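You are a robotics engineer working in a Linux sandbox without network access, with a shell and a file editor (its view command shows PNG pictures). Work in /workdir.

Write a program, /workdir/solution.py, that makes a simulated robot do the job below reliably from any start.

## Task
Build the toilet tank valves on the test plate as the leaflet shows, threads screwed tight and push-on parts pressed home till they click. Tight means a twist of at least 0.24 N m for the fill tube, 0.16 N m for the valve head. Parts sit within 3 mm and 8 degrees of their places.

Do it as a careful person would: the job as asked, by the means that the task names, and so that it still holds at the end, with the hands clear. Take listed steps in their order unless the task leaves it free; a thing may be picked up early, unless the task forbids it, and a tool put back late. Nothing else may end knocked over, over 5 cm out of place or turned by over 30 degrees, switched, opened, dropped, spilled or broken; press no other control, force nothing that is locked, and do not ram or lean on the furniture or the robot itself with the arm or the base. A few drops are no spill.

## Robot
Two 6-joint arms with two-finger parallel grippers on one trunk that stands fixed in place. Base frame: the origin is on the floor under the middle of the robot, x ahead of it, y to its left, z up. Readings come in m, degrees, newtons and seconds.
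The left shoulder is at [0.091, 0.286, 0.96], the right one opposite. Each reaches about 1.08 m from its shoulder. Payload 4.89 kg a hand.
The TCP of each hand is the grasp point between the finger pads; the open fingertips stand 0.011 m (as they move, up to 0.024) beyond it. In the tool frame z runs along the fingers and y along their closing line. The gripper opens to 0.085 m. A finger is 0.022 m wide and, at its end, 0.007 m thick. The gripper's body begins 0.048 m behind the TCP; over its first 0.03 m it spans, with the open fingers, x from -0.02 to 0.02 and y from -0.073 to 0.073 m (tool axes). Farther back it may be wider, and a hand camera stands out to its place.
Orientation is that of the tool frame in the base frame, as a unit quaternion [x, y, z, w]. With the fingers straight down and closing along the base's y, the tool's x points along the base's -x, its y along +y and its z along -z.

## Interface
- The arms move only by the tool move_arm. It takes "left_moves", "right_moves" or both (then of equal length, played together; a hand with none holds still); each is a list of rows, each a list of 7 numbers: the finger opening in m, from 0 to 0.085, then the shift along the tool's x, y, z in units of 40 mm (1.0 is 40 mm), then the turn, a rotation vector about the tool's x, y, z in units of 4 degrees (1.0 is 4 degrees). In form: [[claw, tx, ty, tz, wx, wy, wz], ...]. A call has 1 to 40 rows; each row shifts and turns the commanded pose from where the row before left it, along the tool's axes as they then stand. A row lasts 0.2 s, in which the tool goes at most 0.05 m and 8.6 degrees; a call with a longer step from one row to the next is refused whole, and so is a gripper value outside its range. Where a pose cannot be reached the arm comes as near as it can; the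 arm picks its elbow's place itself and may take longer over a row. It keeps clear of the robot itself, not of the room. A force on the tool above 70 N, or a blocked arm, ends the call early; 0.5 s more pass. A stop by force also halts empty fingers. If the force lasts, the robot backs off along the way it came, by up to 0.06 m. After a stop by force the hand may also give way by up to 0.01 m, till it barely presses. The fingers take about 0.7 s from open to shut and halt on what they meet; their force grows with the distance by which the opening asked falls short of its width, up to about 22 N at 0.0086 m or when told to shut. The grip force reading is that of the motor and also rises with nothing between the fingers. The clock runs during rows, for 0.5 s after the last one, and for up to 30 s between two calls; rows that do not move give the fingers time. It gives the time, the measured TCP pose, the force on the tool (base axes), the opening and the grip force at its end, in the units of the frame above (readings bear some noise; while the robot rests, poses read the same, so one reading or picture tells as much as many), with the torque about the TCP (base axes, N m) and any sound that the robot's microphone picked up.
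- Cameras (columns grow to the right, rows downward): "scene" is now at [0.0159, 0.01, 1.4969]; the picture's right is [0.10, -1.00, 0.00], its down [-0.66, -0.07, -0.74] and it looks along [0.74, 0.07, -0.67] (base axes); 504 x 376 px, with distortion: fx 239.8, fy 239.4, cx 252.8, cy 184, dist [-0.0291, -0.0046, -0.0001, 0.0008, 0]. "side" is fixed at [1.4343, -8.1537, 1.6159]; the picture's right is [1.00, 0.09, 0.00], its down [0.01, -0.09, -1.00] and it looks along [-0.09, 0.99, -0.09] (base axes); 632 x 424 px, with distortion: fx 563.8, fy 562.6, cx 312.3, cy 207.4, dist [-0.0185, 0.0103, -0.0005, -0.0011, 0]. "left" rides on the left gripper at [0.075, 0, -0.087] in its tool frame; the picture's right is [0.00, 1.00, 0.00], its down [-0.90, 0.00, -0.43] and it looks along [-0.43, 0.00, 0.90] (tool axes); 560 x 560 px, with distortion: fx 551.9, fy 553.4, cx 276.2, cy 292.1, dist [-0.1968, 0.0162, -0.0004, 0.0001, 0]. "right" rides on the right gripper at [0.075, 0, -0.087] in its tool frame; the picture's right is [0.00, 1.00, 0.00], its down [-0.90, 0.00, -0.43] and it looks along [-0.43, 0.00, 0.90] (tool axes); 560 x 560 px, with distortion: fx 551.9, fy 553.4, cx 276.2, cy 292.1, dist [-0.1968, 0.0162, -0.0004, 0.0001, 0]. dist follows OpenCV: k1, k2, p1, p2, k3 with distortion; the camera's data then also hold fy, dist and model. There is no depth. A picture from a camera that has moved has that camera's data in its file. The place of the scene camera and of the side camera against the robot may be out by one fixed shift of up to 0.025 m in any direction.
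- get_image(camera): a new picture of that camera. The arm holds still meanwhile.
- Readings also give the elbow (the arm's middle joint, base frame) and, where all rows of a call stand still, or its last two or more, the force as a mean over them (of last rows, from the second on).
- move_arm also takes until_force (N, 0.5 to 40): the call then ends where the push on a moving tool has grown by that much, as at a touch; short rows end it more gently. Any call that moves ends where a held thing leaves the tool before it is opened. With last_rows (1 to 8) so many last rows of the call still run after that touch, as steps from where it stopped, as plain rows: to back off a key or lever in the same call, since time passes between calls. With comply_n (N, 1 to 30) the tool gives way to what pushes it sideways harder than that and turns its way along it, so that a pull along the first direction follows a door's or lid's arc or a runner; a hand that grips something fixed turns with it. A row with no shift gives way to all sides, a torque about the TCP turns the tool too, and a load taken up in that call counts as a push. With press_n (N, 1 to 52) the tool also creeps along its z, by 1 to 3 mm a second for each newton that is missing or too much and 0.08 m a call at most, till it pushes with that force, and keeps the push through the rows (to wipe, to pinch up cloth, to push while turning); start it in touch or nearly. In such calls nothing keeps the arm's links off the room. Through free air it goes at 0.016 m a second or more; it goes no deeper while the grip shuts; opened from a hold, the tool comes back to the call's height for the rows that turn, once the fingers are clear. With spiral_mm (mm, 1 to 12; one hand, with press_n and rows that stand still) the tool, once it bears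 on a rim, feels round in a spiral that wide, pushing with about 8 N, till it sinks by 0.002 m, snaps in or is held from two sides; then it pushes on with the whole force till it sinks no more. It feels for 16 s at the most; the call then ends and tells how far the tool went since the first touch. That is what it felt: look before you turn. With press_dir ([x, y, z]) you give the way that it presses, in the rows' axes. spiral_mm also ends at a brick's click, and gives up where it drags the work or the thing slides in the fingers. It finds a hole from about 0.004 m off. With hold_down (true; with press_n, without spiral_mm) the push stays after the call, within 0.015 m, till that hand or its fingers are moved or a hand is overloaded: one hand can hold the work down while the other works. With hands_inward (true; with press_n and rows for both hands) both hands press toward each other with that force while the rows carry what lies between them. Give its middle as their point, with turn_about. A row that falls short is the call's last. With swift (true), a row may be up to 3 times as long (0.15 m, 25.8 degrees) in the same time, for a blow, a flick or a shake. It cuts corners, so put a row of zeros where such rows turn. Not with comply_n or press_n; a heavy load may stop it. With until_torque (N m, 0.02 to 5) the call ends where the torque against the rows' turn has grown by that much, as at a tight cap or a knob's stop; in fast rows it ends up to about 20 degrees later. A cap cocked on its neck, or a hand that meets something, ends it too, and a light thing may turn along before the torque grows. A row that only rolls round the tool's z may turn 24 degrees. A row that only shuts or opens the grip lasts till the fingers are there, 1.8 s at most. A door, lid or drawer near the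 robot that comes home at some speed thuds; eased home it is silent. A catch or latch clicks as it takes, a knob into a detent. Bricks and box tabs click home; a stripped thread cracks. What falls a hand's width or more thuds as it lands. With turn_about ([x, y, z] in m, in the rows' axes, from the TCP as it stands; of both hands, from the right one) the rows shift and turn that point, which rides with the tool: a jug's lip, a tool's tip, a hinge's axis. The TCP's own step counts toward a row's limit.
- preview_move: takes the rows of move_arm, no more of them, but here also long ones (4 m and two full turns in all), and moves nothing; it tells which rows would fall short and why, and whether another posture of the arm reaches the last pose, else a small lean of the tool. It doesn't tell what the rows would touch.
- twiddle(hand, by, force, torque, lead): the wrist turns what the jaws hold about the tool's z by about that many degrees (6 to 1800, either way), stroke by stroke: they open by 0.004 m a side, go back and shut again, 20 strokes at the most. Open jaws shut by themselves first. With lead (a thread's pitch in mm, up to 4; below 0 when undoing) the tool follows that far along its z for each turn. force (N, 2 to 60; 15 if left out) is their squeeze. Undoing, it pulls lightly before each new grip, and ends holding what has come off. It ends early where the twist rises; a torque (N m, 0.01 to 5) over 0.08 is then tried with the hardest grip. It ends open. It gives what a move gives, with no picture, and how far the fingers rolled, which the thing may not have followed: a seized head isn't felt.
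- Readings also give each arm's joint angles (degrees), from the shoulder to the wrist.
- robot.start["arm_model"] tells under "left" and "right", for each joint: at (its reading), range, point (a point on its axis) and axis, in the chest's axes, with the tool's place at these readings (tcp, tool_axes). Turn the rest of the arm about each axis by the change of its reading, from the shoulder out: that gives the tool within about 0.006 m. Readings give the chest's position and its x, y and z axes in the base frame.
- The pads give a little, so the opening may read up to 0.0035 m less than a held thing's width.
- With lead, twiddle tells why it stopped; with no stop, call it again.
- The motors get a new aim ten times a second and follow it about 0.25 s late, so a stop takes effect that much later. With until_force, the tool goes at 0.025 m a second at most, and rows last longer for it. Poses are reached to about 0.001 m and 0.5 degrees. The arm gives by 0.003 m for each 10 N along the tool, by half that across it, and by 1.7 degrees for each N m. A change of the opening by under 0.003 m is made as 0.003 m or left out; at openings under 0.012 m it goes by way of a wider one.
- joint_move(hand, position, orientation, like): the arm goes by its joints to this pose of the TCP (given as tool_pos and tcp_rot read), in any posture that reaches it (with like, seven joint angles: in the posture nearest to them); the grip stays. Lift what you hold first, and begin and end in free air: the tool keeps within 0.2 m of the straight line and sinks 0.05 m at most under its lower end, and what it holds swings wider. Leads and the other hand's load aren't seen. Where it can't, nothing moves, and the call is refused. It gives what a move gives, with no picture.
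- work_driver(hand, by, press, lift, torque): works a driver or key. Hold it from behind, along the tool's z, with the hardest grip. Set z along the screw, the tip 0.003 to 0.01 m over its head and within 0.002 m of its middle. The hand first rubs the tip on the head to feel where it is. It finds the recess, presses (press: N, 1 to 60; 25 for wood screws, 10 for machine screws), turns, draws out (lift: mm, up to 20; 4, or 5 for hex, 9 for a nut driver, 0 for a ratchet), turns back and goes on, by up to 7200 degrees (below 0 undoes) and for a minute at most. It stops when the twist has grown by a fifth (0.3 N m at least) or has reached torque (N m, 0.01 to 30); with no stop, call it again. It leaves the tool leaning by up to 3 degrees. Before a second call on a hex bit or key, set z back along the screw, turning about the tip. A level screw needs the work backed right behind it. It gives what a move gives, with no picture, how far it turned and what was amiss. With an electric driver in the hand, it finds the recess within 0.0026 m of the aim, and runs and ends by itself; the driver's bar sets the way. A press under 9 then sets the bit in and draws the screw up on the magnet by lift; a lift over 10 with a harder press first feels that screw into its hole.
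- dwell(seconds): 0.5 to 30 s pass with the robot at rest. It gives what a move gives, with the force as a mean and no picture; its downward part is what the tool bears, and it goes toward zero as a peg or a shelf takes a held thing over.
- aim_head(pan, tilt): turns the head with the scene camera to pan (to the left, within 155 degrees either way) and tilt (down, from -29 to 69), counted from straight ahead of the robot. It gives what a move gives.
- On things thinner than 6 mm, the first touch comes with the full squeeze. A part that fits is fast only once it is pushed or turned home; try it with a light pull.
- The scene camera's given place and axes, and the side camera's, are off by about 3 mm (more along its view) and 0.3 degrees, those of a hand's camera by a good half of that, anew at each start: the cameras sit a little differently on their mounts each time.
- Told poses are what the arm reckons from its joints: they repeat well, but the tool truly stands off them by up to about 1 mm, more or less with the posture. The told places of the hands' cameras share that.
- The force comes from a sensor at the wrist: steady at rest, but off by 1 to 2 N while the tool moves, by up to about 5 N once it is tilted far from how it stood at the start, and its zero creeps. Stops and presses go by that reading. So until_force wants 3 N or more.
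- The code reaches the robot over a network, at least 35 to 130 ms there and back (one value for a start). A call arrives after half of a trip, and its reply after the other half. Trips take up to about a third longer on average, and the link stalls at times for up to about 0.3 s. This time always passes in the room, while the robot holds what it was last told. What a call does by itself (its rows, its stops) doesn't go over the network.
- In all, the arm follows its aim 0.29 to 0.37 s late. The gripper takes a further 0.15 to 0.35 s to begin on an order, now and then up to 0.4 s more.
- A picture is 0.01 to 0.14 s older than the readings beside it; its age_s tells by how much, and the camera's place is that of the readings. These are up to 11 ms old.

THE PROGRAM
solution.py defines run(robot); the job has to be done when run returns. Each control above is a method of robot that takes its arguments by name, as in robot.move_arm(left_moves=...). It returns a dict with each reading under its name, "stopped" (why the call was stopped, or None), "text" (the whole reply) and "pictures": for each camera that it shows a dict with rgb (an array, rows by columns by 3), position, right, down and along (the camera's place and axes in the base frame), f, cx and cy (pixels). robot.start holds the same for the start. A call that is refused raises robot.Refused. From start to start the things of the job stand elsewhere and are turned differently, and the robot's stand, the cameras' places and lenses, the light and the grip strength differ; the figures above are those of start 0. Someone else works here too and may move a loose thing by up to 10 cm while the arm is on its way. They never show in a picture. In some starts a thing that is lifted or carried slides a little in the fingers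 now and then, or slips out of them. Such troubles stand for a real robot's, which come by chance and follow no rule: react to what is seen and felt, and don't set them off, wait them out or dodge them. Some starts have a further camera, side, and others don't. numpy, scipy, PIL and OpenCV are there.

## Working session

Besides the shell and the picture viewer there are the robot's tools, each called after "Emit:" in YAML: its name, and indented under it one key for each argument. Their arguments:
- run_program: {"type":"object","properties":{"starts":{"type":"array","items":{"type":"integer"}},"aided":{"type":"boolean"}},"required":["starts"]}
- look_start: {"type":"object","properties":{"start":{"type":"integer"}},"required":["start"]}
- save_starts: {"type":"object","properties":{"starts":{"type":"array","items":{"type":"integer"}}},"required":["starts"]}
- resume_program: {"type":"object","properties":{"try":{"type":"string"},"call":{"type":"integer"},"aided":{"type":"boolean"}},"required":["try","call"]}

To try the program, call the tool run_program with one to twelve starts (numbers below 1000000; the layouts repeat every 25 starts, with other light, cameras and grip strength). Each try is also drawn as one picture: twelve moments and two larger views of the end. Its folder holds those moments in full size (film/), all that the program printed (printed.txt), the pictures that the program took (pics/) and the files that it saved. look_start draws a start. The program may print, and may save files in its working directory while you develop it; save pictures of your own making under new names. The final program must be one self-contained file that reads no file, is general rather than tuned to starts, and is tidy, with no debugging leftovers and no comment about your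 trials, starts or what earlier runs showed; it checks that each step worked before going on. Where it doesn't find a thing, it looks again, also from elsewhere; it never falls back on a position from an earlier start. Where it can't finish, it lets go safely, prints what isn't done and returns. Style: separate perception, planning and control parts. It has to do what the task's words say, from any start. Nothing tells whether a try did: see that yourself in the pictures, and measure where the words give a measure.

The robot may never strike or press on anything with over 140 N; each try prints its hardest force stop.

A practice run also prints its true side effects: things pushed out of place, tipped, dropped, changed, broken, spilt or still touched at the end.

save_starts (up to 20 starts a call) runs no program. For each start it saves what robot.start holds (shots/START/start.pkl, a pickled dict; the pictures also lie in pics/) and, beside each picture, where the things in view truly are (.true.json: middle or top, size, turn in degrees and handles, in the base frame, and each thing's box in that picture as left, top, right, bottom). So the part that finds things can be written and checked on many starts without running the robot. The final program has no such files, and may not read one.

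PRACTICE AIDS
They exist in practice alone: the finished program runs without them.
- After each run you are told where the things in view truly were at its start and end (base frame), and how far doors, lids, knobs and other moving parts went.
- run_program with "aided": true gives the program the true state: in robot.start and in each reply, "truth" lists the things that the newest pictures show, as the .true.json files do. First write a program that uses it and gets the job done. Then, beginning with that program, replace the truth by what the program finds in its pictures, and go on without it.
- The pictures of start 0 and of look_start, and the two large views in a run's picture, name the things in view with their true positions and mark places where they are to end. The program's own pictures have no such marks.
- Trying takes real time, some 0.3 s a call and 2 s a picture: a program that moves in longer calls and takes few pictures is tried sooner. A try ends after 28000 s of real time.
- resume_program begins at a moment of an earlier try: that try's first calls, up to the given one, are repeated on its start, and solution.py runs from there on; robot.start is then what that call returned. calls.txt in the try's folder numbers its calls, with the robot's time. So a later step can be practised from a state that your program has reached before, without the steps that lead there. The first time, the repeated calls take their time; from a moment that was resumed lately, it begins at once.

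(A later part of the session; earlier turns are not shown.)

```bash
cd /workdir && cat src/30_planning.py
```

```text
# ======================================================================================
# Planning
# ======================================================================================

ROW_SHIFT, ROW_TURN = 0.036, 7.5
SLACKS = (0.016, 0.010, 0.006)      # how much wider than a part the fingers open, from roomy to cramped places
TIGHT_GAP = 0.0035                  # least room around the hand at a roomy place
TRAVEL_GAP = 0.022                  # room to keep while it travels
CRUISE = 0.135                      # with the TCP this high over the bench, the fingers clear all loose parts


def tool_axes(heading, tilt):
    """Fingers down, closing across the heading, tilted towards it; the camera trails behind."""
    heading, tilt = np.broadcast_arrays(np.asarray(heading, float), np.radians(tilt))
    z = level(heading) * np.sin(tilt)[..., None] - UP * np.cos(tilt)[..., None]
    y = level(heading + 90)
    return np.stack([np.cross(y, z), y, z], -1)


class Kinematics:
    """One arm in closed form, elbow up. The left arm is worked out as a mirrored right one."""
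    LEAST_BEND = 11.0
    WRIST_RANGE = 171.0

    def __init__(self, start, side):
        model = start["arm_model"][side]
        joints, axes = np.array(model["point"]), np.array(model["axis"])
        self.mirror = np.diag([1.0, -1.0 if side == "left" else 1.0, 1.0])
        self.base = self.mirror @ (joints[0] + start["chest position"])

        def apart(a, b, axis):
            return float(np.linalg.norm(np.cross(b - a, axis)))

        self.upper = apart(joints[1], joints[3], axes[1])
        self.fore = apart(joints[3], joints[4], axes[1])
        self.offset = abs((joints[5] - joints[0]) @ axes[1])
        self.wrist = abs((joints[6] - joints[5]) @ axes[5])
        self.hand = abs((model["tcp"] - joints[5]) @ axes[6])
        self.span = np.sqrt(self.upper ** 2 + self.fore ** 2
                            + 2 * self.upper * self.fore * np.cos(np.radians(self.LEAST_BEND)))

    @property
    def shoulder(self):
        return self.mirror @ self.base

    def _wrist(self, origin, axes):
        axes = self.mirror @ axes @ self.mirror
        centre = origin @ self.mirror - self.base - self.hand * axes[..., 2]
        distance = np.maximum(np.hypot(centre[..., 0], centre[..., 1]), self.offset)
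        swing = heading_of(centre) - np.degrees(np.arcsin(self.offset / distance))
        link = unit(np.cross(axes[..., 2], level(swing + 90)))
        root = centre - self.wrist * link
        return axes, swing, link, (root * level(swing)).sum(-1), root[..., 2]

    def joints(self, origin, axes):
        """Swing, shoulder, elbow, wrist pitch, wrist yaw and roll for tool poses, and which are usable."""
        axes, swing, link, out, up = self._wrist(origin, axes)
        cosine = (out ** 2 + up ** 2 - self.upper ** 2 - self.fore ** 2) / (2 * self.upper * self.fore)
        elbow = np.arccos(np.clip(cosine, -1, 1))
        shoulder = np.arctan2(out, up) - np.arctan2(self.fore * np.sin(elbow),
                                                    self.upper + self.fore * np.cos(elbow))
        pitch = np.arctan2(-link[..., 2], (link * level(swing)).sum(-1))
        yaw = np.arccos(np.clip(-(axes[..., 2] * level(swing + 90)).sum(-1), -1, 1))
        roll = np.arctan2((axes[..., 1] * link).sum(-1), -(axes[..., 0] * link).sum(-1))
        q = np.concatenate([swing[..., None], np.degrees(np.stack([shoulder, elbow, pitch, yaw, roll], -1))], -1)
        usable = ((q[..., 2] > self.LEAST_BEND - 0.5) & (q[..., 2] < 140) & (abs(q[..., 3]) < 88)
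                  & (abs(q[..., 4] - 90) < 62) & (abs(q[..., 5]) < self.WRIST_RANGE))
        return q, usable

    def _chain(self, q):
        out, across = level(q[..., 0]), level(q[..., 0] + 90)
        shoulder, elbow, pitch = (np.radians(q[..., i, None]) for i in (1, 2, 3))
        bend = self.base + self.upper * (out * np.sin(shoulder) + UP * np.cos(shoulder))
        end = bend + self.fore * (out * np.sin(shoulder + elbow) + UP * np.cos(shoulder + elbow))
        return bend, end, across, out * np.cos(pitch) - UP * np.sin(pitch)

    def tool(self, q):
        """The tool's origins and axes for joint angles."""
        _, end, across, link = self._chain(q)
        yaw, roll = np.radians(q[..., 4, None]), np.radians(q[..., 5, None])
        z = np.cross(across, link) * np.sin(yaw) - across * np.cos(yaw)
        x = np.cross(link, z) * np.sin(roll) - link * np.cos(roll)
        origin = end + self.offset * across + self.wrist * link + self.hand * z
        return origin @ self.mirror, self.mirror @ np.stack([x, np.cross(z, x), z], -1) @ self.mirror

    def spheres(self, q):
        """Centres and radii of spheres that cover the forearm and the wrist."""
        bend, end, across, link = self._chain(q)
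        centres = [bend + (end - bend) * share for share in np.linspace(0, 1, 9)]
        centres += [end + across * by for by in (-0.02, 0.045, 0.09)]
        centres += [end + across * self.offset + link * by for by in (-0.02, 0.02, 0.06)]
        return np.stack(centres, -2) @ self.mirror, np.array([0.064] + [0.046] * (len(centres) - 1))

    def within_reach(self, tool):
        """The tool pose, drawn in towards the shoulder as far as it has to be."""
        for _ in range(3):
            _, swing, _, out, up = self._wrist(tool.origin, tool.axes)
            excess = out - np.sqrt(max((self.span - 0.001) ** 2 - up ** 2, 0.01))
            if excess <= 0:
                break
            tool = tool.shifted(-excess * level(swing) @ self.mirror)
        return tool


def hand_spheres(opening):
    """Rows of x, y, z, radius (tool frame) for the finger ends, and for the rest of the hand."""
    inner, end = opening / 2, fingertip(opening)
    knee = -0.072 - 0.014 * (opening / WIDEST) ** 2
    fingers, body = [], [(0.080, 0, -0.0955, 0.021), (0.055, 0, -0.110, 0.009)]
    for y in (-1, 1):
        fingers += [(x, y * (inner + 0.0035), end - 0.004, 0.004) for x in (-0.0075, 0, 0.0075)]
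        for x in (-1, 1):
            fingers += [(x * 0.005, y * (inner + 0.0068), end - back, 0.0068) for back in (0.012, 0.023, 0.034)]
            body += [(x * 0.005, y * (inner + out), end - 0.046, 0.0095) for out in (0.010, 0.023)]
            body += [(x * 0.011, y * (inner + 0.021) / 2, (end - 0.121) / 2, 0.007),
                     (x * 0.010, y * 0.010, -0.058, 0.011), (-0.043, y * 0.008, -0.0985 + x * 0.009, 0.015)]
        body += [(0, y * ((1 - share) * (inner + 0.025) + share * 0.063),
                  (1 - share) * (end - 0.048) + share * knee, 0.009) for share in (0.33, 0.67, 1)]
        body.append((0, y * 0.022, -0.080, 0.021))
    body += [(*(0.028 * level(heading)[:2]), -0.107, 0.011) for heading in np.arange(0.0, 360, 40)]
    body += [(0, 0, -back, 0.041) for back in (0.135, 0.16, 0.185, 0.21, 0.24, 0.27)]
    return np.array(fingers), np.array(body)


def part_spheres(part, pose):
    """Rows of x, y, z, radius that outline a part."""
    return np.pad(part.surface(pose), ((0, 0), (0, 1)), constant_values=0.002)


def prism(centre, top, radius=0.0, half=(0.0, 0.0), along=(1.0, 0.0)):
    """An obstacle that stands on the floor: a rectangle, widened by a radius, up to a height."""
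    return (centre[0], centre[1], along[0], along[1], half[0], half[1], radius, top)


def solid_prisms(solid, pose):
    if abs(pose.axis[2]) > 0.9:
        return [prism(pose.at(high), max(pose.at(low)[2], pose.at(high)[2]), radius)
                for radius, low, high in solid.sections]
    return [prism(pose.at((low + high) / 2), max(pose.at(low)[2], pose.at(high)[2]) + radius,
                  half=((high - low) / 2, radius), along=unit(pose.axis[:2])) for radius, low, high in solid.sections]


def obstacles(world):
    """All that a hand may hit, as lists of prisms by name."""
    def box(frame, at, half):
        centre = frame.outer(at)
        return prism(centre, centre[2], half=half, along=frame.axes[:2, 0])

    found = {"bench": [box(world.plate, [np.mean(BENCH_X), 0, -PLATE_HEIGHT], (np.ptp(BENCH_X) / 2, 1.5))],
             "wall": [box(world.plate, [0, WALL_Y + 0.5, 1.0], (2.0, 0.5))],
             "plate": [box(world.plate, [0, 0, 0], PLATE_HALF),
                       box(world.plate, [0, 0, 0.005 - PLATE_HEIGHT], FLANGE_HALF)]}
    for name, solid in STATION_SOLID.items():
        found[name] = solid_prisms(solid, world.station(name))
    if world.rack is not None:
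        found["rack"] = [box(world.rack, [0, 0, RACK_HEIGHT], RACK_HALF)]
        for y in PEG_Y:
            found["rack"] += solid_prisms(PEG, Pose(world.rack.outer([0, y, RACK_HEIGHT])))
    if world.leaflet is not None:
        slope = LEAFLET_SIZE[1] * np.array([np.sin(np.radians(LEAFLET_LEAN)), 0, np.cos(np.radians(LEAFLET_LEAN))])
        found["leaflet"] = [box(world.leaflet, [share * slope[0] + 0.1, 0, (share + 0.2) * slope[2]],
                                (0.1, LEAFLET_SIZE[0] / 2)) for share in np.arange(0, 0.9, 0.2)]
    if not world.surveyed:
        found["unknown"] = [box(world.plate, [np.mean(BENCH_X), 0, 0.13], (np.ptp(BENCH_X) / 2, 1.5)),
                            box(world.plate, [0.4, 0, 0.25], (0.25, 1.5))]
    for part, pose in world.poses.items():
        found[part.name] = solid_prisms(part.solid, pose)
    return found


def prism_table(named, without=()):
    return np.array([row for name, rows in named.items() if name not in without for row in rows])


def gaps(centres, radii, table):
    """The least distance between each set of spheres (last but one axis) and the prisms."""
    least = np.full(centres.shape[:-1], np.inf)
    for x, y, cos, sin, half_x, half_y, radius, top in table:
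        dx, dy = centres[..., 0] - x, centres[..., 1] - y
        beside = np.hypot(np.maximum(abs(dx * cos + dy * sin) - half_x, 0),
                          np.maximum(abs(dy * cos - dx * sin) - half_y, 0)) - radius
        least = np.minimum(least, np.hypot(np.maximum(beside, 0), np.maximum(centres[..., 2] - top, 0)))
    return (least - radii).min(-1)


@dataclass(frozen=True)
class Grasp:
    """The point of a part's axis at this height lies at x across the pads, depth from their end."""
    tilt: float
    height: float
    across: float
    depth: float
    cost: float

    def hold(self, part):
        """The part's pose in the tool's frame."""
        axis = UP @ tool_axes(0, self.tilt)
        return Pose(np.array([self.across, 0, fingertip(part.width) - self.depth]) - self.height * axis, axis)


def grasps(part, way, fitting=True):
    """Ways to take a part by its sides as it rests; for `fitting`, the fingers stay clear of its seat."""
    tall = part.band[0] > 0.02
    if way == "inverted":
        return [Grasp(grasp.tilt + 180, part.height - grasp.height, grasp.across, grasp.depth, 0.0)
                for grasp in grasps(part, "upright", False)]
    if tall and way == "upright":
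        return [Grasp(tilt, height, 0.0, 0.012, abs(tilt) / 60 + 0.1 * (height != part.band[1]))
                for tilt in (0, 5, -5, *range(10, 61, 10), *range(-10, -61, -10), 45, -45) for height in part.band]
    if tall:
        heights = part.band if fitting or not part.slender else np.arange(0.035, part.height - 0.012, 0.015)
        pads = ((0.0, 0.006, 0.0), (0.0, 0.003, 1.0), (0.005, 0.002, 1.2), (-0.005, 0.002, 1.2))
        return [Grasp(tilt, height, across, depth, cost + (abs(tilt) / 60 + 0.1 * (height != part.band[1]) if fitting
                                                           else 10 * abs(height - part.height / 2)))
                for tilt in range(-110, 111, 10) for height in heights for across, depth, cost in pads]
    found = [Grasp(tilt, np.mean(part.band), 0.0, 0.006, 0.0) for tilt in (-90, 90) if way == "lying" and not fitting]
    for tilt in (0, 4, -4, 8, -8, 13, -13, 20, -20, 27, -27, -35, -42, -50, -58):
        across = 0.006 * np.clip(tilt / 20, -1, 1)
        height = part.sunk * fitting + 0.0015 + (PAD_HALF - abs(across)) * np.sin(np.radians(abs(tilt)))
        if part.band[1] - height > 0.0034:
            found.append(Grasp(tilt, height, across, 0.0, abs(tilt) / 30))
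    return found


def open_width(part, slack=SLACKS[0]):
    return min(part.width + slack, WIDEST)


def tool_for(hold, pose, near):
    """The tool pose that puts a held part at a pose, with its axes as close to `near` as can be."""
    axes = turn_between(near @ hold.axis, pose.axis) @ near
    return Frame(pose.base - axes @ hold.base, axes)


@dataclass
class Transfer:
    """One carry: which hand takes the part how, with what opening and axes, and to which spot (None: its place)."""
    side: str
    grasp: Grasp
    opening: float
    axes: np.ndarray
    spot: Pose
    cost: float


class Planner:
    """Chooses grasps, viewpoints and paths that the arms reach and that touch nothing."""
    HEADINGS = np.arange(0.0, 360, 6)
    SWING_ASIDE = {"left": 27, "right": 50}     # for an arm at rest; the left one has a wall beside it

    def __init__(self, start):
        self.arms = {side: Kinematics(start, side) for side in SIDES}
        self.world = None
        between = np.mean([start[side + "_tool_pos"] for side in SIDES], 0)
        self.ahead = 0.82 * level(heading_of(between)) + (between[2] - 0.3) * UP

    def search_targets(self):
        """Where to look for the plate: below and beyond the hands as they began, then farther and farther off."""
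        return [self.ahead[2] * UP + reach * level(heading_of(self.ahead) + aside) for reach, aside in (
            (0.82, 0), (0.82, -15), (0.82, 15), (0.65, 0), (1.0, 0), (0.75, -32), (0.75, 28), (0.6, -20), (0.6, 20))]

    def survey_targets(self):
        """Points of the bench whose pictures together cover it."""
        return [self.world.plate.outer([x, y, -PLATE_HEIGHT]) for y in (0.40, 0.04, -0.32) for x in (-0.09, 0.15)]

    def room(self, side, origins, axes, opening, beside=(), load=None):
        """Joint angles of tool poses and the room around the arm; negative where it can't go.

        The finger ends may come close to the obstacles named in `beside`.
        """
        arm = self.arms[side]
        q, usable = arm.joints(origins, axes)
        room = np.where(usable, 1.0, -1.0)
        if usable.any():
            named = dict(obstacles(self.world) if self.world else {}, arm=[self._resting_arm(SIDES[side == "left"])])
            fingers, body = hand_spheres(opening)
            if load is not None:
                fingers = np.concatenate([fingers, load])

            def placed(spheres):
                return origins[usable][:, None] + spheres[:, :3] @ axes[usable].swapaxes(-1, -2)

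            room[usable] = np.minimum.reduce([gaps(placed(fingers), fingers[:, 3], prism_table(named, beside)),
                                              gaps(placed(body), body[:, 3], prism_table(named)),
                                              gaps(*arm.spheres(q[usable]), prism_table(named))])
        return q, room

    def supports(self, part):
        """What the fingers come close to when they fit a part."""
        return ("plate", part.station, part.name,
                *(other.name for other in self.world.fitted if other.station == part.station))

    def handlings(self, side, part, pose, holds, rise, beside, slack=SLACKS[0]):
        """For each hold, the least cost of having the part at a pose and `rise` above, and the tool's axes."""
        arm = self.arms[side]
        spin = turn_between(UP, pose.axis) @ rotation(np.radians(self.HEADINGS)[:, None] * UP)
        axes = np.array([spin @ turn_between(tool_axes(0, 0) @ hold.axis, UP) @ tool_axes(0, 0) for hold in holds])
        origins = pose.base - np.einsum("ghij,gj->ghi", axes, np.array([hold.base for hold in holds]))
        opening = open_width(part, slack)
        q_high, usable = arm.joints(origins + rise * UP, axes)
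        corners = np.array([(x, y * (opening / 2 + 0.007), fingertip(part.width))
                            for x in (-PAD_HALF, PAD_HALF) for y in (-1, 1)])
        usable &= origins[..., 2] + (axes[..., 2, :] @ corners.T).min(-1) > self.world.bench_z + 0.0005
        usable &= abs(axes[..., 2, 1]) < 0.5
        q, room = np.zeros_like(q_high), np.zeros(usable.shape)
        q[usable], room[usable] = self.room(side, origins[usable], axes[usable], opening, ("bench", *beside))
        cost = (3 * np.clip(1 - room / 0.016, 0, 1) ** 2 + 0.8 * np.clip(1 - q_high[..., 2] / 28, 0, 1)
                + 0.15 * abs(q[..., 5]) / 180 + np.clip((abs(q[..., 5]) - 155) / 30, 0, 1) + 6 * abs(axes[..., 2, 1]))
        cost[room < TIGHT_GAP * slack / SLACKS[0]] = np.inf
        return cost.min(1), axes[np.arange(len(holds)), cost.argmin(1)]

    def takes(self, part, pose, holds, slack=SLACKS[0]):
        """For each hand, the handlings of a part at a pose."""
        beside = self.supports(part) if self.world.on_seat(part, pose) else (part.name,)
        return {side: self.handlings(side, part, pose, holds, 0.025, beside, slack) for side in SIDES}

    def fits(self, part, holds, slack=SLACKS[0]):
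        """For each hand, the handlings of a part at its place."""
        return {side: self.handlings(side, part, self.world.place_of(part), holds, part.entry - part.home + 0.008,
                                     self.supports(part), slack) for side in SIDES}

    def transfer(self, part, aside=False):
        """The next carry of a part: to its place if one grasp does that well, else or `aside` to a free spot."""
        choices = []
        for slack in SLACKS:
            choices.append(self._transfer(part, slack, aside))
            choices[-1].cost += 60 * (SLACKS[0] - slack)
            if choices[-1].cost < 4:
                break
        best = min(choices, key=lambda transfer: transfer.cost)
        return best if np.isfinite(best.cost) else None

    def hindrances(self, part):
        """The loose parts that stand close to a part, the nearest first."""
        world = self.world
        spheres = part_spheres(part, world.poses[part])
        apart = {other: gaps(spheres[:, :3], 0.0, solid_prisms(other.solid, pose))
                 for other, pose in world.poses.items() if other not in (part, *world.fitted)}
        return sorted((other for other in apart if apart[other] < 0.05), key=apart.get)

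    def _transfer(self, part, slack, aside):
        def holds(options):
            return [grasp.hold(part) for grasp in options]

        def cheapest(options, takes, puts, spot):
            costs = {side: takes[side][0] + puts[side][0] + [grasp.cost for grasp in options] for side in SIDES}
            side = min(SIDES, key=lambda side: costs[side].min())
            i = int(costs[side].argmin())
            return Transfer(side, options[i], open_width(part, slack), takes[side][1][i], spot, costs[side][i])

        @lru_cache(maxsize=None)
        def fitting(way):
            options = grasps(part, way)
            return options, self.fits(part, holds(options))

        def direct(start, slack=SLACKS[0]):
            options, fits = fitting(start.way)
            return cheapest(options, self.takes(part, start, holds(options), slack), fits, None)

        pose = self.world.poses[part]
        best = direct(pose, slack)
        if aside:
            best.cost = np.inf
        if best.cost < 2.5:
            return best
        loose = grasps(part, pose.way, fitting=False)
        takes = self.takes(part, pose, holds(loose), slack)
        ways = ["upright"] if pose.way == "upright" else ["lying"] if part.slender else ["upright", "lying"]
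        for spot in chain.from_iterable(self.free_spots(part, way) for way in ways):
            handy = np.flatnonzero(np.isfinite(np.minimum(takes["left"][0], takes["right"][0])))
            if not len(handy):
                break
            options = [loose[i] for i in handy]
            relay = cheapest(options, {side: [rows[handy] for rows in takes[side]] for side in SIDES},
                             self.takes(part, spot, holds(options)), spot)
            relay.cost = 0.5 * relay.cost + 1.5
            if relay.cost < best.cost:
                relay.cost += direct(spot).cost
                best = min(best, relay, key=lambda transfer: transfer.cost)
        return best

    def placing(self, side, part, hold, spot=None):
        """The tool's axes and the opening to let go with, for putting a held part at a spot or else at its place."""
        for slack in SLACKS:
            cost, axes = (self.takes(part, spot, [hold], slack) if spot else self.fits(part, [hold], slack))[side]
            if np.isfinite(cost[0]):
                return axes[0], open_width(part, slack)
        raise OutOfReach("the hand has no room to put it there")

    def spare_spot(self, side, part, hold):
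        """A free spot where a part can be put down as it is held."""
        for way in ("lying", "upright") if part.slender else ("upright", "lying", "inverted"):
            for spot in self.free_spots(part, way):
                if np.isfinite(self.takes(part, spot, [hold])[side][0][0]):
                    return spot
        raise OutOfReach("there is no room to put it down")

    def free_spots(self, part, way):
        """Roomy places on the bench, in easy reach, where a part can rest in a way."""
        world = self.world
        x, y = np.meshgrid(np.arange(BENCH_X[0] + 0.07, 0.0, 0.02), np.arange(-0.40, 0.50, 0.02))
        spots = world.plate.outer(np.stack([x.ravel(), y.ravel(), np.full(x.size, -PLATE_HEIGHT)], -1))
        far = np.sort([np.linalg.norm((spots - arm.shoulder)[:, :2], axis=1) for arm in self.arms.values()], 0)
        awkward = np.maximum(far[0] - 0.8, 0) + 0.3 * np.maximum(far[1] - 0.85, 0)
        table = prism_table(obstacles(world), ("bench", part.name))
        height, found = part.solid.clearance(part.solid.tilt(way)), []
        for axis in tilted(part.solid.tilt(way), 45):
            points = spots[:, None] + np.linspace(-0.5, 0.5, 5)[:, None] * part.height * axis * (1, 1, 0)
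            room = np.minimum(gaps(points, part.radius, table), world.plate.inner(points)[..., 0].min(1) - BENCH_X[0])
            score = np.where(room > 0.02, np.minimum(room, 0.06) - 0.3 * awkward, -np.inf)
            for _ in range(2 if way == "lying" else 8):
                best = spots[score.argmax()]
                if np.isfinite(score.max()):
                    found.append(Pose(best + height * UP - part.height / 2 * axis, axis))
                score[np.linalg.norm(spots - best, axis=1) < (0.2 if way == "lying" else 0.07)] = -np.inf
        return found

    def _climb(self, side, tool, height):
        steps = int(np.ceil(max(height - tool.origin[2], 0) / 0.02))
        return [tool] + [self.arms[side].within_reach(tool.shifted(UP * (height - tool.origin[2]) * i / steps))
                         for i in range(1, steps + 1)]

    def _swing(self, side, start, goal):
        arm = self.arms[side]
        first, last = (arm.joints(tool.origin, tool.axes)[0] for tool in (start, goal))
        count = 2
        while True:
            origins, axes = arm.tool(np.linspace(first, last, count))
            turns = Rotation.from_matrix(axes[:-1].swapaxes(1, 2) @ axes[1:]).magnitude()
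            excess = max(np.linalg.norm(np.diff(origins, axis=0), axis=1).max() / ROW_SHIFT,
                         np.degrees(turns.max()) / ROW_TURN)
            if excess <= 1:
                return [start] + [Frame(*pose) for pose in zip(origins[1:-1], axes[1:-1])] + [goal]
            count = max(count + 1, int(count * excess * 0.8))

    def path(self, side, start, goal, opening, load=None):
        """Tool poses from start to goal: up and across by the joints, and the last stretch down.

        A load is carried as low as there is room; an empty hand stays over all loose parts.
        """
        def room(tools):
            origins, axes = np.array([tool.origin for tool in tools]), np.array([tool.axes for tool in tools])
            return self.room(side, origins, axes, opening, load=load)[1]

        ends = room([start, goal])
        cruise = -np.inf if self.world is None else self.world.bench_z + CRUISE
        low = max(min(start.origin[2], goal.origin[2]), cruise if load is None else -np.inf)
        best, best_shortfall = None, np.inf
        for height in (low, *np.arange(low + 0.04, 1.30, 0.04)):
            up, down = self._climb(side, start, height), self._climb(side, goal, height)
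            across = self._swing(side, up[-1], down[-1])
            shortfall = max(TRAVEL_GAP - room(across[1:] if ends[0] < -0.5 else across).min(),
                            *(5 * (min(TIGHT_GAP, end - 0.001) - room(leg).min())
                              for leg, end in zip((up, down), ends)))
            if shortfall < best_shortfall:
                best, best_shortfall = (up[1:] + across[1:], down[-2::-1]), shortfall
            if shortfall <= 0:
                break
        if best_shortfall > TRAVEL_GAP - TIGHT_GAP:
            raise OutOfReach("no free way for the %s hand" % side)
        way, descent = best
        high = sum(tool.origin[2] > max(cruise, goal.origin[2] + 0.05) for tool in descent)
        return way + descent[:high], descent[high:]

    def viewpoints(self, side, target, distance, pitch=25.0, ignore=()):
        """Costs, tool poses and lines of sight for looking at a point from about that far and that obliquely."""
        headings, pitches, distances = (grid.ravel() for grid in np.meshgrid(
            np.arange(0.0, 360, 12), np.arange(5.0, 56, 10), distance * np.array([0.85, 1.0, 1.2, 1.45])))
        sights = tool_axes(headings, pitches)[..., 2]
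        axes = tool_axes(headings, pitches - CAMERA_PITCH + 4)
        origins = target - distances[:, None] * sights - axes @ CAMERA_AT
        q, room = self.room(side, origins, axes, WIDEST)
        cost = (abs(pitches - pitch) / 25 + 3 * abs(np.log(distances / distance)) + abs(q[:, 5]) / 150
                + 0.5 * np.clip(1 - q[:, 2] / 35, 0, 1))
        if self.world is not None:
            rays = target - sights[:, None] * np.linspace(0.04, 0.25, 15)[:, None]
            clear = gaps(rays, 0.0, prism_table(obstacles(self.world), ("bench", "unknown", *ignore)))
            cost += 3 * np.clip(1 - clear / 0.03, 0, 1)
        cost[room < TRAVEL_GAP] = np.inf
        return cost, origins, axes, sights

    def viewpoint(self, target, distance, pitch=25.0, sides=SIDES, busy=None, unlike=(), ignore=()):
        """The hand and tool pose for a look; the `busy` hand is preferred, and sights `unlike` some."""
        choices = []
        for side in sides:
            cost, origins, axes, sights = self.viewpoints(side, target, distance, pitch, ignore)
            cost += 0.8 * (side != busy) + np.linalg.norm(target - self.arms[side].shoulder)
            for sight in unlike:
                cost += 4 * np.clip(1 - np.linalg.norm(sights - sight, axis=1) / 0.6, 0, 1)
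            i = int(cost.argmin())
            choices.append((cost[i], side, Frame(origins[i], axes[i])))
        cost, side, tool = min(choices, key=lambda choice: choice[0])
        if not np.isfinite(cost):
            raise OutOfReach("no hand can look there")
        return side, tool

    def resting(self, side):
        """Where a hand waits, high and out of the other's way."""
        arm = self.arms[side]
        swing = heading_of(arm.mirror @ (self.ahead - arm.shoulder)) - self.SWING_ASIDE[side]
        return Frame(*arm.tool(np.array([swing, -14.0, 102.0, 0.0, 90.0, 0.0])))

    def _resting_arm(self, side):
        shoulder, tool = self.arms[side].shoulder, self.resting(side).origin
        along = (tool - shoulder)[:2]
        return prism((shoulder + tool) / 2, 1.6, 0.09, (np.linalg.norm(along) / 2, 0.0), unit(along))

    def from_above(self, tips, opening):
        """The hand and the most upright tool pose that bring the fingertips to a point."""
        for lean in np.arange(0.0, 12.1, 0.5):
            for side in sorted(SIDES, key=lambda side: np.linalg.norm(tips - self.arms[side].shoulder)):
                arm = self.arms[side]
                axes = tool_axes(heading_of(tips - arm.shoulder), lean)
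                tool = Frame(tips - axes[:, 2] * fingertip(opening), axes)
                if arm.joints(tool.origin + 0.003 * UP, axes)[1]:
                    return side, tool
        raise OutOfReach("no hand reaches it from above")
```

```bash
cd /workdir && cat src/40_control.py src/50_job.py
```

```text
# ======================================================================================
# Control
# ======================================================================================

class Hand:
    """One hand: turns tool poses into rows, and keeps its readings and what it holds."""

    def __init__(self, robot, side, planner):
        self.robot, self.side, self.planner = robot, side, planner
        self.reading = robot.start
        self.opening = WIDEST               # the opening asked for
        self.clear_opening = WIDEST         # the opening at which the fingers are clear of what they last took
        self.mount = None                   # its camera's true place in the frame of the told one
        self.offset = np.zeros(3)           # what its told places lack to agree with the other hand's
        self.part = self.hold = None        # what it holds, and that part's pose in the tool's frame
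        self.clicked = False                # whether a click was heard since this was last cleared

    @property
    def tool(self):
        return Frame(self.reading[self.side + "_tool_pos"] + self.offset,
                     Rotation.from_quat(self.reading[self.side + "_tcp_rot"]).as_matrix())

    @property
    def width(self):
        return self.reading[self.side + "_width"]

    def grips(self, part):
        """Whether the fingers bear on something as wide as a part."""
        return (self.reading[self.side + "_gripper_force"] > 2
                and part.width - 0.010 < self.width < 2 * part.radius + 0.004)

    def _call(self, control, **arguments):
        """Calls a control of the robot and tells why it was stopped, if it was."""
        try:
            self.reading = getattr(self.robot, control)(**arguments)
        except self.robot.Refused as refusal:
            raise Trouble("the robot refused a move: %s" % refusal) from None
        self.clicked |= bool(re.search(r"heard:.*(snap|click)", self.reading["text"]))
        return self.reading["stopped"]

    def _rows(self, start, goal, step):
        turn = Rotation.from_matrix(start.axes.T @ goal.axes).as_rotvec()
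        count = int(np.ceil(max(np.linalg.norm(goal.origin - start.origin) / step,
                                np.degrees(np.linalg.norm(turn)) / 8, 1)))
        shift = start.inner(goal.origin) / count
        return [[float(value) for value in (self.opening, *shift @ rotation(turn * i / count) / 0.04,
                                            *np.degrees(turn) / count / 4)] for i in range(count)]

    def follow(self, legs, wait=0, **options):
        """Goes straight from one to the next of (tool pose, length of a row), then waits some rows."""
        poses = [self.tool] + [goal for goal, _ in legs]
        rows = [row for start, (goal, step) in zip(poses, legs) for row in self._rows(start, goal, step)]
        rows += [[float(self.opening)] + [0.0] * 6] * wait
        for first in range(0, len(rows), 40):
            stopped = self._call("move_arm", **{self.side + "_moves": rows[first:first + 40]}, **options)
            if stopped:
                return stopped
        return None

    def line(self, goal, step=0.01, **options):
        return self.follow([(goal, step)], **options)

    def travel(self, goal, within=0.012):
        """Goes to a tool pose by a free way, and feels its way down the last stretch."""
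        load = None if self.part is None else part_spheres(self.part, self.hold)
        for _ in range(3):
            way, descent = self.planner.path(self.side, self.tool, goal, max(self.width, self.opening), load)
            stopped = self.follow([(tool, 0.04) for tool in way], wait=1)
            if descent and not stopped:
                stopped = self.follow([(tool, 0.04) for tool in descent], until_force=8)
            if self.part is not None and not self.grips(self.part):
                raise Trouble("it left the fingers")
            if self.blocked(stopped):
                raise Trouble("the %s hand met something: %s" % (self.side, stopped))
            if not stopped and np.linalg.norm(self.tool.origin - goal.origin) < within:
                return
        raise OutOfReach("the %s hand fell short of where it was sent" % self.side)

    @staticmethod
    def blocked(stopped):
        """Whether a call was stopped by something in the way; a soft part that works in the fingers also stops it."""
        return bool(stopped) and "left the tool" not in stopped

    def rise(self, by, step=0.012, **options):
        return self.line(self.planner.arms[self.side].within_reach(self.tool.shifted(by * UP)), step, **options)

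    def grip(self, opening):
        self.opening = opening
        if self.follow([], wait=1):
            self.follow([], wait=4)

    def release(self, opening):
        self.grip(opening)
        self.part = self.hold = None

    def press(self, force, rows=5, **options):
        """Pushes straight down with a force."""
        return self.follow([], wait=rows, press_n=force, press_dir=[float(v) for v in -UP @ self.tool.axes], **options)

    def feel_for_seat(self):
        """Feels round with the held part; tells whether it ended between the walls of a seat."""
        return "held from two sides" in (self.press(8, spiral_mm=5) or "")

    def twiddle(self, by, torque, lead):
        """Turns what is between the jaws; tells whether the twist rose to the torque."""
        stopped = self._call("twiddle", hand=self.side, by=by, force=20, torque=torque, lead=lead)
        self.opening = min(self.width, WIDEST)
        return "rose to the torque" in (stopped or "")

    def view(self, picture=None):
        picture = picture or self.robot.get_image(camera=self.side)["pictures"][self.side]
        return View(dict(picture, position=picture["position"] + self.offset), self.tool, self.width, self.mount)



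# ======================================================================================
# The job
# ======================================================================================

ATTEMPTS = 10               # carries that one part may take
THREAD_PITCH = 2            # mm
THREAD_LENGTH = 0.006       # a part rests this much over its place before it is screwed down


class Job:
    """Finds the things, then fetches, fits and checks one part after the other."""

    def __init__(self, robot):
        self.planner = Planner(robot.start)
        self.hands = {side: Hand(robot, side, self.planner) for side in SIDES}
        self.first_views = [hand.view(robot.start["pictures"][side]) for side, hand in self.hands.items()]
        self.busy = None
        self.world = None
        self.attempts = Counter()
        self.doubted = None     # the pose at which a part last failed to show from right above

    # ---- looking

    def use(self, side):
        """A hand to work with; the other one gets out of its way."""
        for other in self.hands.values():
            if other.side != side:
                self.park(other)
        self.busy = self.hands[side]
        return self.busy

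    def park(self, hand):
        rest = self.planner.resting(hand.side)
        if np.linalg.norm(hand.tool.origin - rest.origin) > 0.015:
            hand.travel(rest)

    def look(self, target, distance, earlier=(), **wishes):
        """A view of a point, from another direction than the earlier views."""
        side, tool = self.planner.viewpoint(target, distance, busy=self.busy and self.busy.side,
                                            unlike=[view.camera.axes[:, 2] for view in earlier], **wishes)
        hand = self.use(side)
        hand.opening = WIDEST
        hand.travel(tool, within=0.06)
        return hand.view()

    def looks(self, targets, distance, **wishes):
        """Views of those points that a hand can look at, one by one."""
        for target in targets:
            try:
                yield self.look(target, distance, **wishes)
            except OutOfReach:
                continue

    def find_fixture(self):
        """Finds the plate: beyond doubt in one view, or at the same place in two."""
        hunches = []
        for view in chain(self.first_views, self.looks(self.planner.search_targets(), 0.52)):
            plate, score = find_plate(view)
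            if score > CLEAR or score > SEEN and any(
                    np.linalg.norm(plate.origin - other.origin) < 0.03 for other in hunches):
                self.world = self.planner.world = World(plate)
                return
            if score > FAINT:
                hunches.append(plate)
        raise Trouble("the test plate was not found")

    def calibrate(self, side):
        """From views all round: the plate as a hand has it, and how the camera sits on that hand."""
        plate, views = self.world.plate, []
        while len(views) < 7:
            views.append(self.look(plate.origin, 0.27, views, sides=(side,), ignore=("plate", *STATION_Y)))
            if len(views) == 1:
                closer, score = find_plate(views[0])
                if score > SEEN and np.linalg.norm(closer.origin - plate.origin) < 0.05:
                    plate = closer
            if len(views) >= 4:
                plate, mount, score = calibrate(views, plate)
                if score > (CLEAR if len(views) < 7 else SEEN):
                    return plate, mount
        raise Trouble("the %s camera does not show the plate clearly" % side)

    def survey(self):
        """Finds the plate, brings both hands' cameras into agreement on it, and charts the bench."""
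        self.find_fixture()
        world, left, right = self.world, self.hands["left"], self.hands["right"]
        world.plate, right.mount = self.calibrate("right")
        plate, left.mount = self.calibrate("left")
        left.offset = world.plate.origin - plate.origin
        views = list(self.looks(self.planner.survey_targets(), 0.46))
        world.leaflet = find_leaflet(views, world.plate)
        if world.leaflet is None:
            views += self.looks(self.planner.survey_targets(), 0.46, pitch=45)
            world.leaflet = find_leaflet(views, world.plate)
        doubtful = chart(views, world)
        world.rack, world.surveyed = find_rack(world), True
        for part, hunches in doubtful.items():
            with suppress(Missing):
                self.find(part, chain(hunches, self.guesses(part, world.plate.origin)))
        world.rack = world.rack or find_rack(world)

    def guesses(self, part, near):
        """Poses that a part may have: the one it had, then what shows around a point, then all over the bench."""
        world = self.world
        if part in world.poses:
            yield world.poses[part]
        targets = [near] + sorted(self.planner.survey_targets(), key=lambda at: np.linalg.norm(at - near))
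        for pitch, distance in ((15, 0.40), (40, 0.36)):
            for view in self.looks(targets, distance, pitch=pitch):
                notice(view, world)
                found = search(part, view, world, anyhow=True)[:2]
                if showing([view], part, world.place_of(part)):
                    found.append(seated_pose(part, [view], world))
                for sighting in best_first(found):
                    if sighting.score > (FAINT if pitch < 40 else HUNCH):
                        if sighting.pose.way != part.laid_out:
                            world.fallen.add(part)
                        yield sighting.pose

    def inspect(self, part, pose):
        """The sighting of a loose part at or near a pose, and the close views that it rests on."""
        world, tried, views = self.world, [], []
        best, wary = Sighting(pose, 0.0), part in world.fallen or self.attempts[part] != 1
        with suppress(OutOfReach):
            while len(views) < 3 and len(tried) - len(views) < 2:
                world.poses[part] = best.pose
                tried.append(self.look(part.middle(best.pose), 0.27, tried, ignore=(part.name,)))
                del world.poses[part]
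                notice(tried[-1], world)
                sighting = locate(part, best.pose, views + tried[-1:], world)
                if sighting.score > FAINT:
                    best, views = sighting, views + tried[-1:]
                    if sighting.score > CLEAR and (len(views) > 1 or not wary):
                        break
        world.poses.pop(part, None)
        return Sighting(best.pose, best.score * (len(views) > 1 or not wary and best.score > CLEAR)), views

    def find(self, part, guesses):
        """Follows up guesses till a part is seen for sure, or else takes the best; gives the close views of it."""
        known, tried, best, best_views = self.world.poses.get(part), [], Sighting(None, 0.0), []
        for pose in guesses:
            if sum(pose.matches(other, 0.01) for other in tried) < 2:
                tried.append(pose)
                sighting, views = self.inspect(part, pose)
                if sighting.score > best.score:
                    best, best_views = sighting, views
                if best.score > CLEAR or best.score > SEEN and known and best.pose.matches(known, 0.015):
                    break
        if best.score < SEEN:
            raise Missing("the %s was not found" % part.name)
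        self.world.poses[part] = best.pose
        return best_views

    # ---- handling

    def check_hold(self, hand):
        """Makes sure that the hand still has its part, and measures how the part sits in the fingers."""
        if not hand.grips(hand.part):
            raise Trouble("it left the fingers")
        sighting = held_pose(hand.part, hand.hold, hand.view())
        if sighting.score < FAINT:
            raise Trouble("it does not sit in the fingers as it should")
        hand.hold = sighting.pose

    def approach(self, hand, part, transfer, views):
        """Goes over a part and sees that it is still there; gives the tool pose to grasp it."""
        world, hold = self.world, transfer.grasp.hold(part)
        pose, cover = world.poses[part], others(world, part)

        def over(by):
            tool = tool_for(hold, pose, transfer.axes)
            return self.planner.arms[hand.side].within_reach(tool.shifted((part.top(pose) + by - tool.origin[2]) * UP))

        hand.opening = hand.clear_opening = transfer.opening
        hand.travel(over(0.04))
        view = hand.view()
        if showing([view], part, pose) and (self.doubted is None or part.apart(self.doubted, pose) > 0.003):
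            sighting = refine(part, pose, [view], cover)
            if sighting.score < FAINT or part.apart(sighting.pose, pose) > 0.004:
                self.doubted = pose
                raise Trouble("it is no longer where it was")
            pose = world.poses[part] = refine(part, pose, views + [view], cover).pose
        hand.line(over(0.03))
        return tool_for(hold, pose, transfer.axes)

    def take(self, part, transfer, views):
        """Grasps a part and lifts it clear."""
        world, hand = self.world, self.use(transfer.side)
        tool = self.approach(hand, part, transfer, views)
        hand.follow([(tool.shifted(0.004 * UP), 0.005), (tool, 0.002)], until_force=6)
        if np.linalg.norm(hand.tool.origin - tool.origin) > 0.004:
            raise Trouble("the fingers met something on their way down")
        hand.grip(part.width - 0.0075 if part.soft else 0.0)
        if not hand.grips(part):
            raise Trouble("the fingers did not close on it")
        pose, lift = world.poses[part], 0.03
        hold = hand.tool.relate(pose)
        hold.base[1] -= (hold.at(transfer.grasp.height))[1]
        if world.on_seat(part, pose):
            lift = max(lift, world.station(part.station, part.entry + 0.01).base[2] - pose.base[2])
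        if hand.blocked(hand.rise(lift, 0.005, until_force=12)):
            raise Trouble("it does not come away")
        hand.part, hand.hold = part, hold
        del world.poses[part]
        self.check_hold(hand)
        return hand

    def bring(self, hand, spot, rise):
        """Carries the held part over a spot (None: its place); gives the tool pose and the opening to let go with."""
        goal = spot or self.world.place_of(hand.part)
        for _ in range(3):
            axes, opening = self.planner.placing(hand.side, hand.part, hand.hold, spot)
            hand.travel(tool_for(hand.hold, goal.raised(rise), axes))
            self.check_hold(hand)
            if angle_between(axes @ hand.hold.axis, goal.axis) < 4:
                return tool_for(hand.hold, goal, axes), opening
        raise Trouble("it keeps turning in the fingers")

    def put_down(self, hand, spot):
        """Sets the held part down on the bench."""
        part = hand.part
        tool, opening = self.bring(hand, spot, 0.025)
        hand.follow([(tool.shifted(0.004 * UP), 0.005), (tool.shifted(-0.010 * UP), 0.002)], until_force=4)
        if not hand.grips(part):
            raise Trouble("it left the fingers")
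        hand.release(opening)
        self.world.poses[part] = spot
        hand.rise(0.06)

    def insert(self, hand):
        """Lowers the held part onto its seat, feeling for the way in where it lands on a rim."""
        part, place = hand.part, self.world.place_of(hand.part)
        rest = THREAD_LENGTH * bool(part.twist)

        def height():
            return hand.tool.carry(hand.hold).base[2] - place.base[2]

        walled = 0
        for attempt in range(4):
            if attempt == 1 and part.soft:
                hand.grip(hand.opening + 0.003)     # squeezed out of round, it does not fit
            elif attempt:
                walled += hand.feel_for_seat()
            legs = [(height() - 0.010, 0.002), (rest + 0.004, 0.005), (rest - 0.008, 0.002)]
            hand.follow([(hand.tool.shifted((to - height()) * UP), step) for to, step in legs
                         if rest - 0.009 < to < height()], until_force=4)
            if not hand.grips(part):
                raise Trouble("it left the fingers")
            if hand.clicked or height() < rest + part.leeway * (2 if walled >= 2 else 1):
                return
        raise Trouble("it does not go onto its seat")

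    def seat(self, hand):
        """Puts the held part on its seat; tells whether it has clicked home there."""
        part, entry = hand.part, hand.part.entry - hand.part.home
        tool, opening = self.bring(hand, None, entry + 0.010)
        hand.line(tool.shifted((entry + 0.005) * UP), 0.004)
        hand.clicked = False
        self.insert(hand)
        for force in (15, 21):
            if part.clicks and not hand.clicked:
                hand.press(force)
        hand.release(opening)
        self.world.poses[part] = self.world.place_of(part).raised(THREAD_LENGTH * bool(part.twist))
        hand.rise(0.05)
        return hand.clicked

    def push_home(self, part):
        """Presses on a part's top with the fingertips till it clicks."""
        opening = 0.014 if part is OVERFLOW else 0.0
        side, tool = self.planner.from_above(self.world.place_of(part).at(part.height + 0.020), opening)
        hand = self.use(side)
        hand.opening = opening
        hand.travel(tool)
        hand.clicked = False
        hand.line(tool.shifted(-0.027 * UP), 0.002, until_force=4)
        for force in (22, 30, 38):
            if not hand.clicked:
                hand.press(force)
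        hand.rise(0.04)
        if not hand.clicked:
            raise Trouble("it did not click")

    def screw(self, part):
        """Turns a part down its thread till the twist has risen to its torque."""
        rest = self.world.place_of(part).raised(THREAD_LENGTH)
        grip = part.band[1] - 0.005 if part.slender else part.band[0] + 0.002
        side, tool = self.planner.from_above(rest.at(grip), part.width)
        hand = self.use(side)
        hand.opening = open_width(part)
        hand.travel(tool)
        hand.line(tool)
        if not any(hand.twiddle(720, part.twist, THREAD_PITCH) for _ in range(3)):
            raise Trouble("it did not come tight")
        hand.rise(0.05)

    def sits(self, part):
        """Looks whether a part sits at its place."""
        world, views, place = self.world, [], self.world.place_of(part)
        while len(views) < 3:
            views.append(self.look(part.middle(place), 0.25, views, pitch=40, ignore=self.planner.supports(part)))
            sighting = max((seated_pose(part, views[first:], world) for first in {0, len(views) - 1}),
                           key=lambda sighting: sighting.score)
            if sighting.score > (SEEN if len(views) < 3 else FAINT):
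                world.poses[part] = sighting.pose
                if np.linalg.norm(sighting.pose.base - place.base) < 0.003:
                    return True
        return False

    def free_hand(self):
        """Lets the busy hand put down or let go of what it has, and back off."""
        hand, world, part = self.busy, self.world, self.busy.part
        if part is not None and hand.grips(part):
            hand.rise(0.02)
            with suppress(Trouble):
                self.put_down(hand, self.planner.spare_spot(hand.side, part, hand.hold))
                return
        if part is not None:
            world.fallen.add(part)
            if hand.grips(part):
                hand.line(hand.tool.shifted((world.bench_z - hand.tool.origin[2]) * UP), 0.005, until_force=4)
        hand.release(max(hand.opening, hand.clear_opening))
        hand.rise(0.06)

    def make_room(self, part):
        """Moves a loose part that keeps the fingers from a part out of the way."""
        for other in self.planner.hindrances(part):
            views = self.find(other, self.guesses(other, self.world.poses[part].base))
            transfer = self.planner.transfer(other, aside=True)
            if transfer:
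                self.put_down(self.take(other, transfer, views), transfer.spot)
                return
        raise OutOfReach("no hand has room to take it")

    def carry(self, part, near):
        """Finds a part and takes it one step on: to a handier spot, or to its place, where it is made fast."""
        world, clicked = self.world, False
        views = self.find(part, self.guesses(part, near))
        pose, fallen = world.poses[part], part in world.fallen
        if part is CAP and fallen and not world.on_seat(part, pose) and not self.sits(VALVE_SEAL):
            world.fallen.add(world.fitted.pop())        # the falling cap has knocked the seal out of its recess
            return
        if not (world.entered(part, pose) and (fallen or part.twist)):
            transfer = self.planner.transfer(part)
            if transfer is None:
                self.make_room(part)
                return
            hand = self.take(part, transfer, views)
            if transfer.spot:
                self.put_down(hand, transfer.spot)
                return
            clicked = self.seat(hand)
        world.fallen.discard(part)
        if part.clicks and not clicked:
            self.push_home(part)
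        if part.twist:
            self.screw(part)
        if not self.sits(part):
            raise Trouble("it does not sit at its place")
        world.fitted.append(part)

    def build(self):
        """Fits the parts in their order, with new attempts after trouble."""
        world, near = self.world, self.world.plate.origin
        while len(world.fitted) < len(LEAFLET_ORDER):
            part = LEAFLET_ORDER[len(world.fitted)]
            self.attempts[part] += 1
            if self.attempts[part] > ATTEMPTS:
                raise Trouble("the %s could not be fitted" % part.name)
            try:
                self.carry(part, world.poses[part].base if part in world.poses else near)
            except Missing:
                raise
            except Trouble as trouble:
                print("%s: %s" % (part.name, trouble))
                near = self.busy.tool.origin * (1, 1, 0) + world.bench_z * UP
                self.free_hand()

    def clear_hands(self):
        for hand in sorted(self.hands.values(), key=lambda hand: hand is not self.busy):
            with suppress(Trouble):
                self.park(hand)


def run(robot):
    job = Job(robot)
    try:
        job.survey()
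        job.build()
    except Trouble as trouble:
        done = job.world.fitted if job.world else ()
        print("Stopped: %s." % trouble)
        print("Not fitted: %s." % ", ".join(part.name for part in LEAFLET_ORDER if part not in done))
    job.clear_hands()
```

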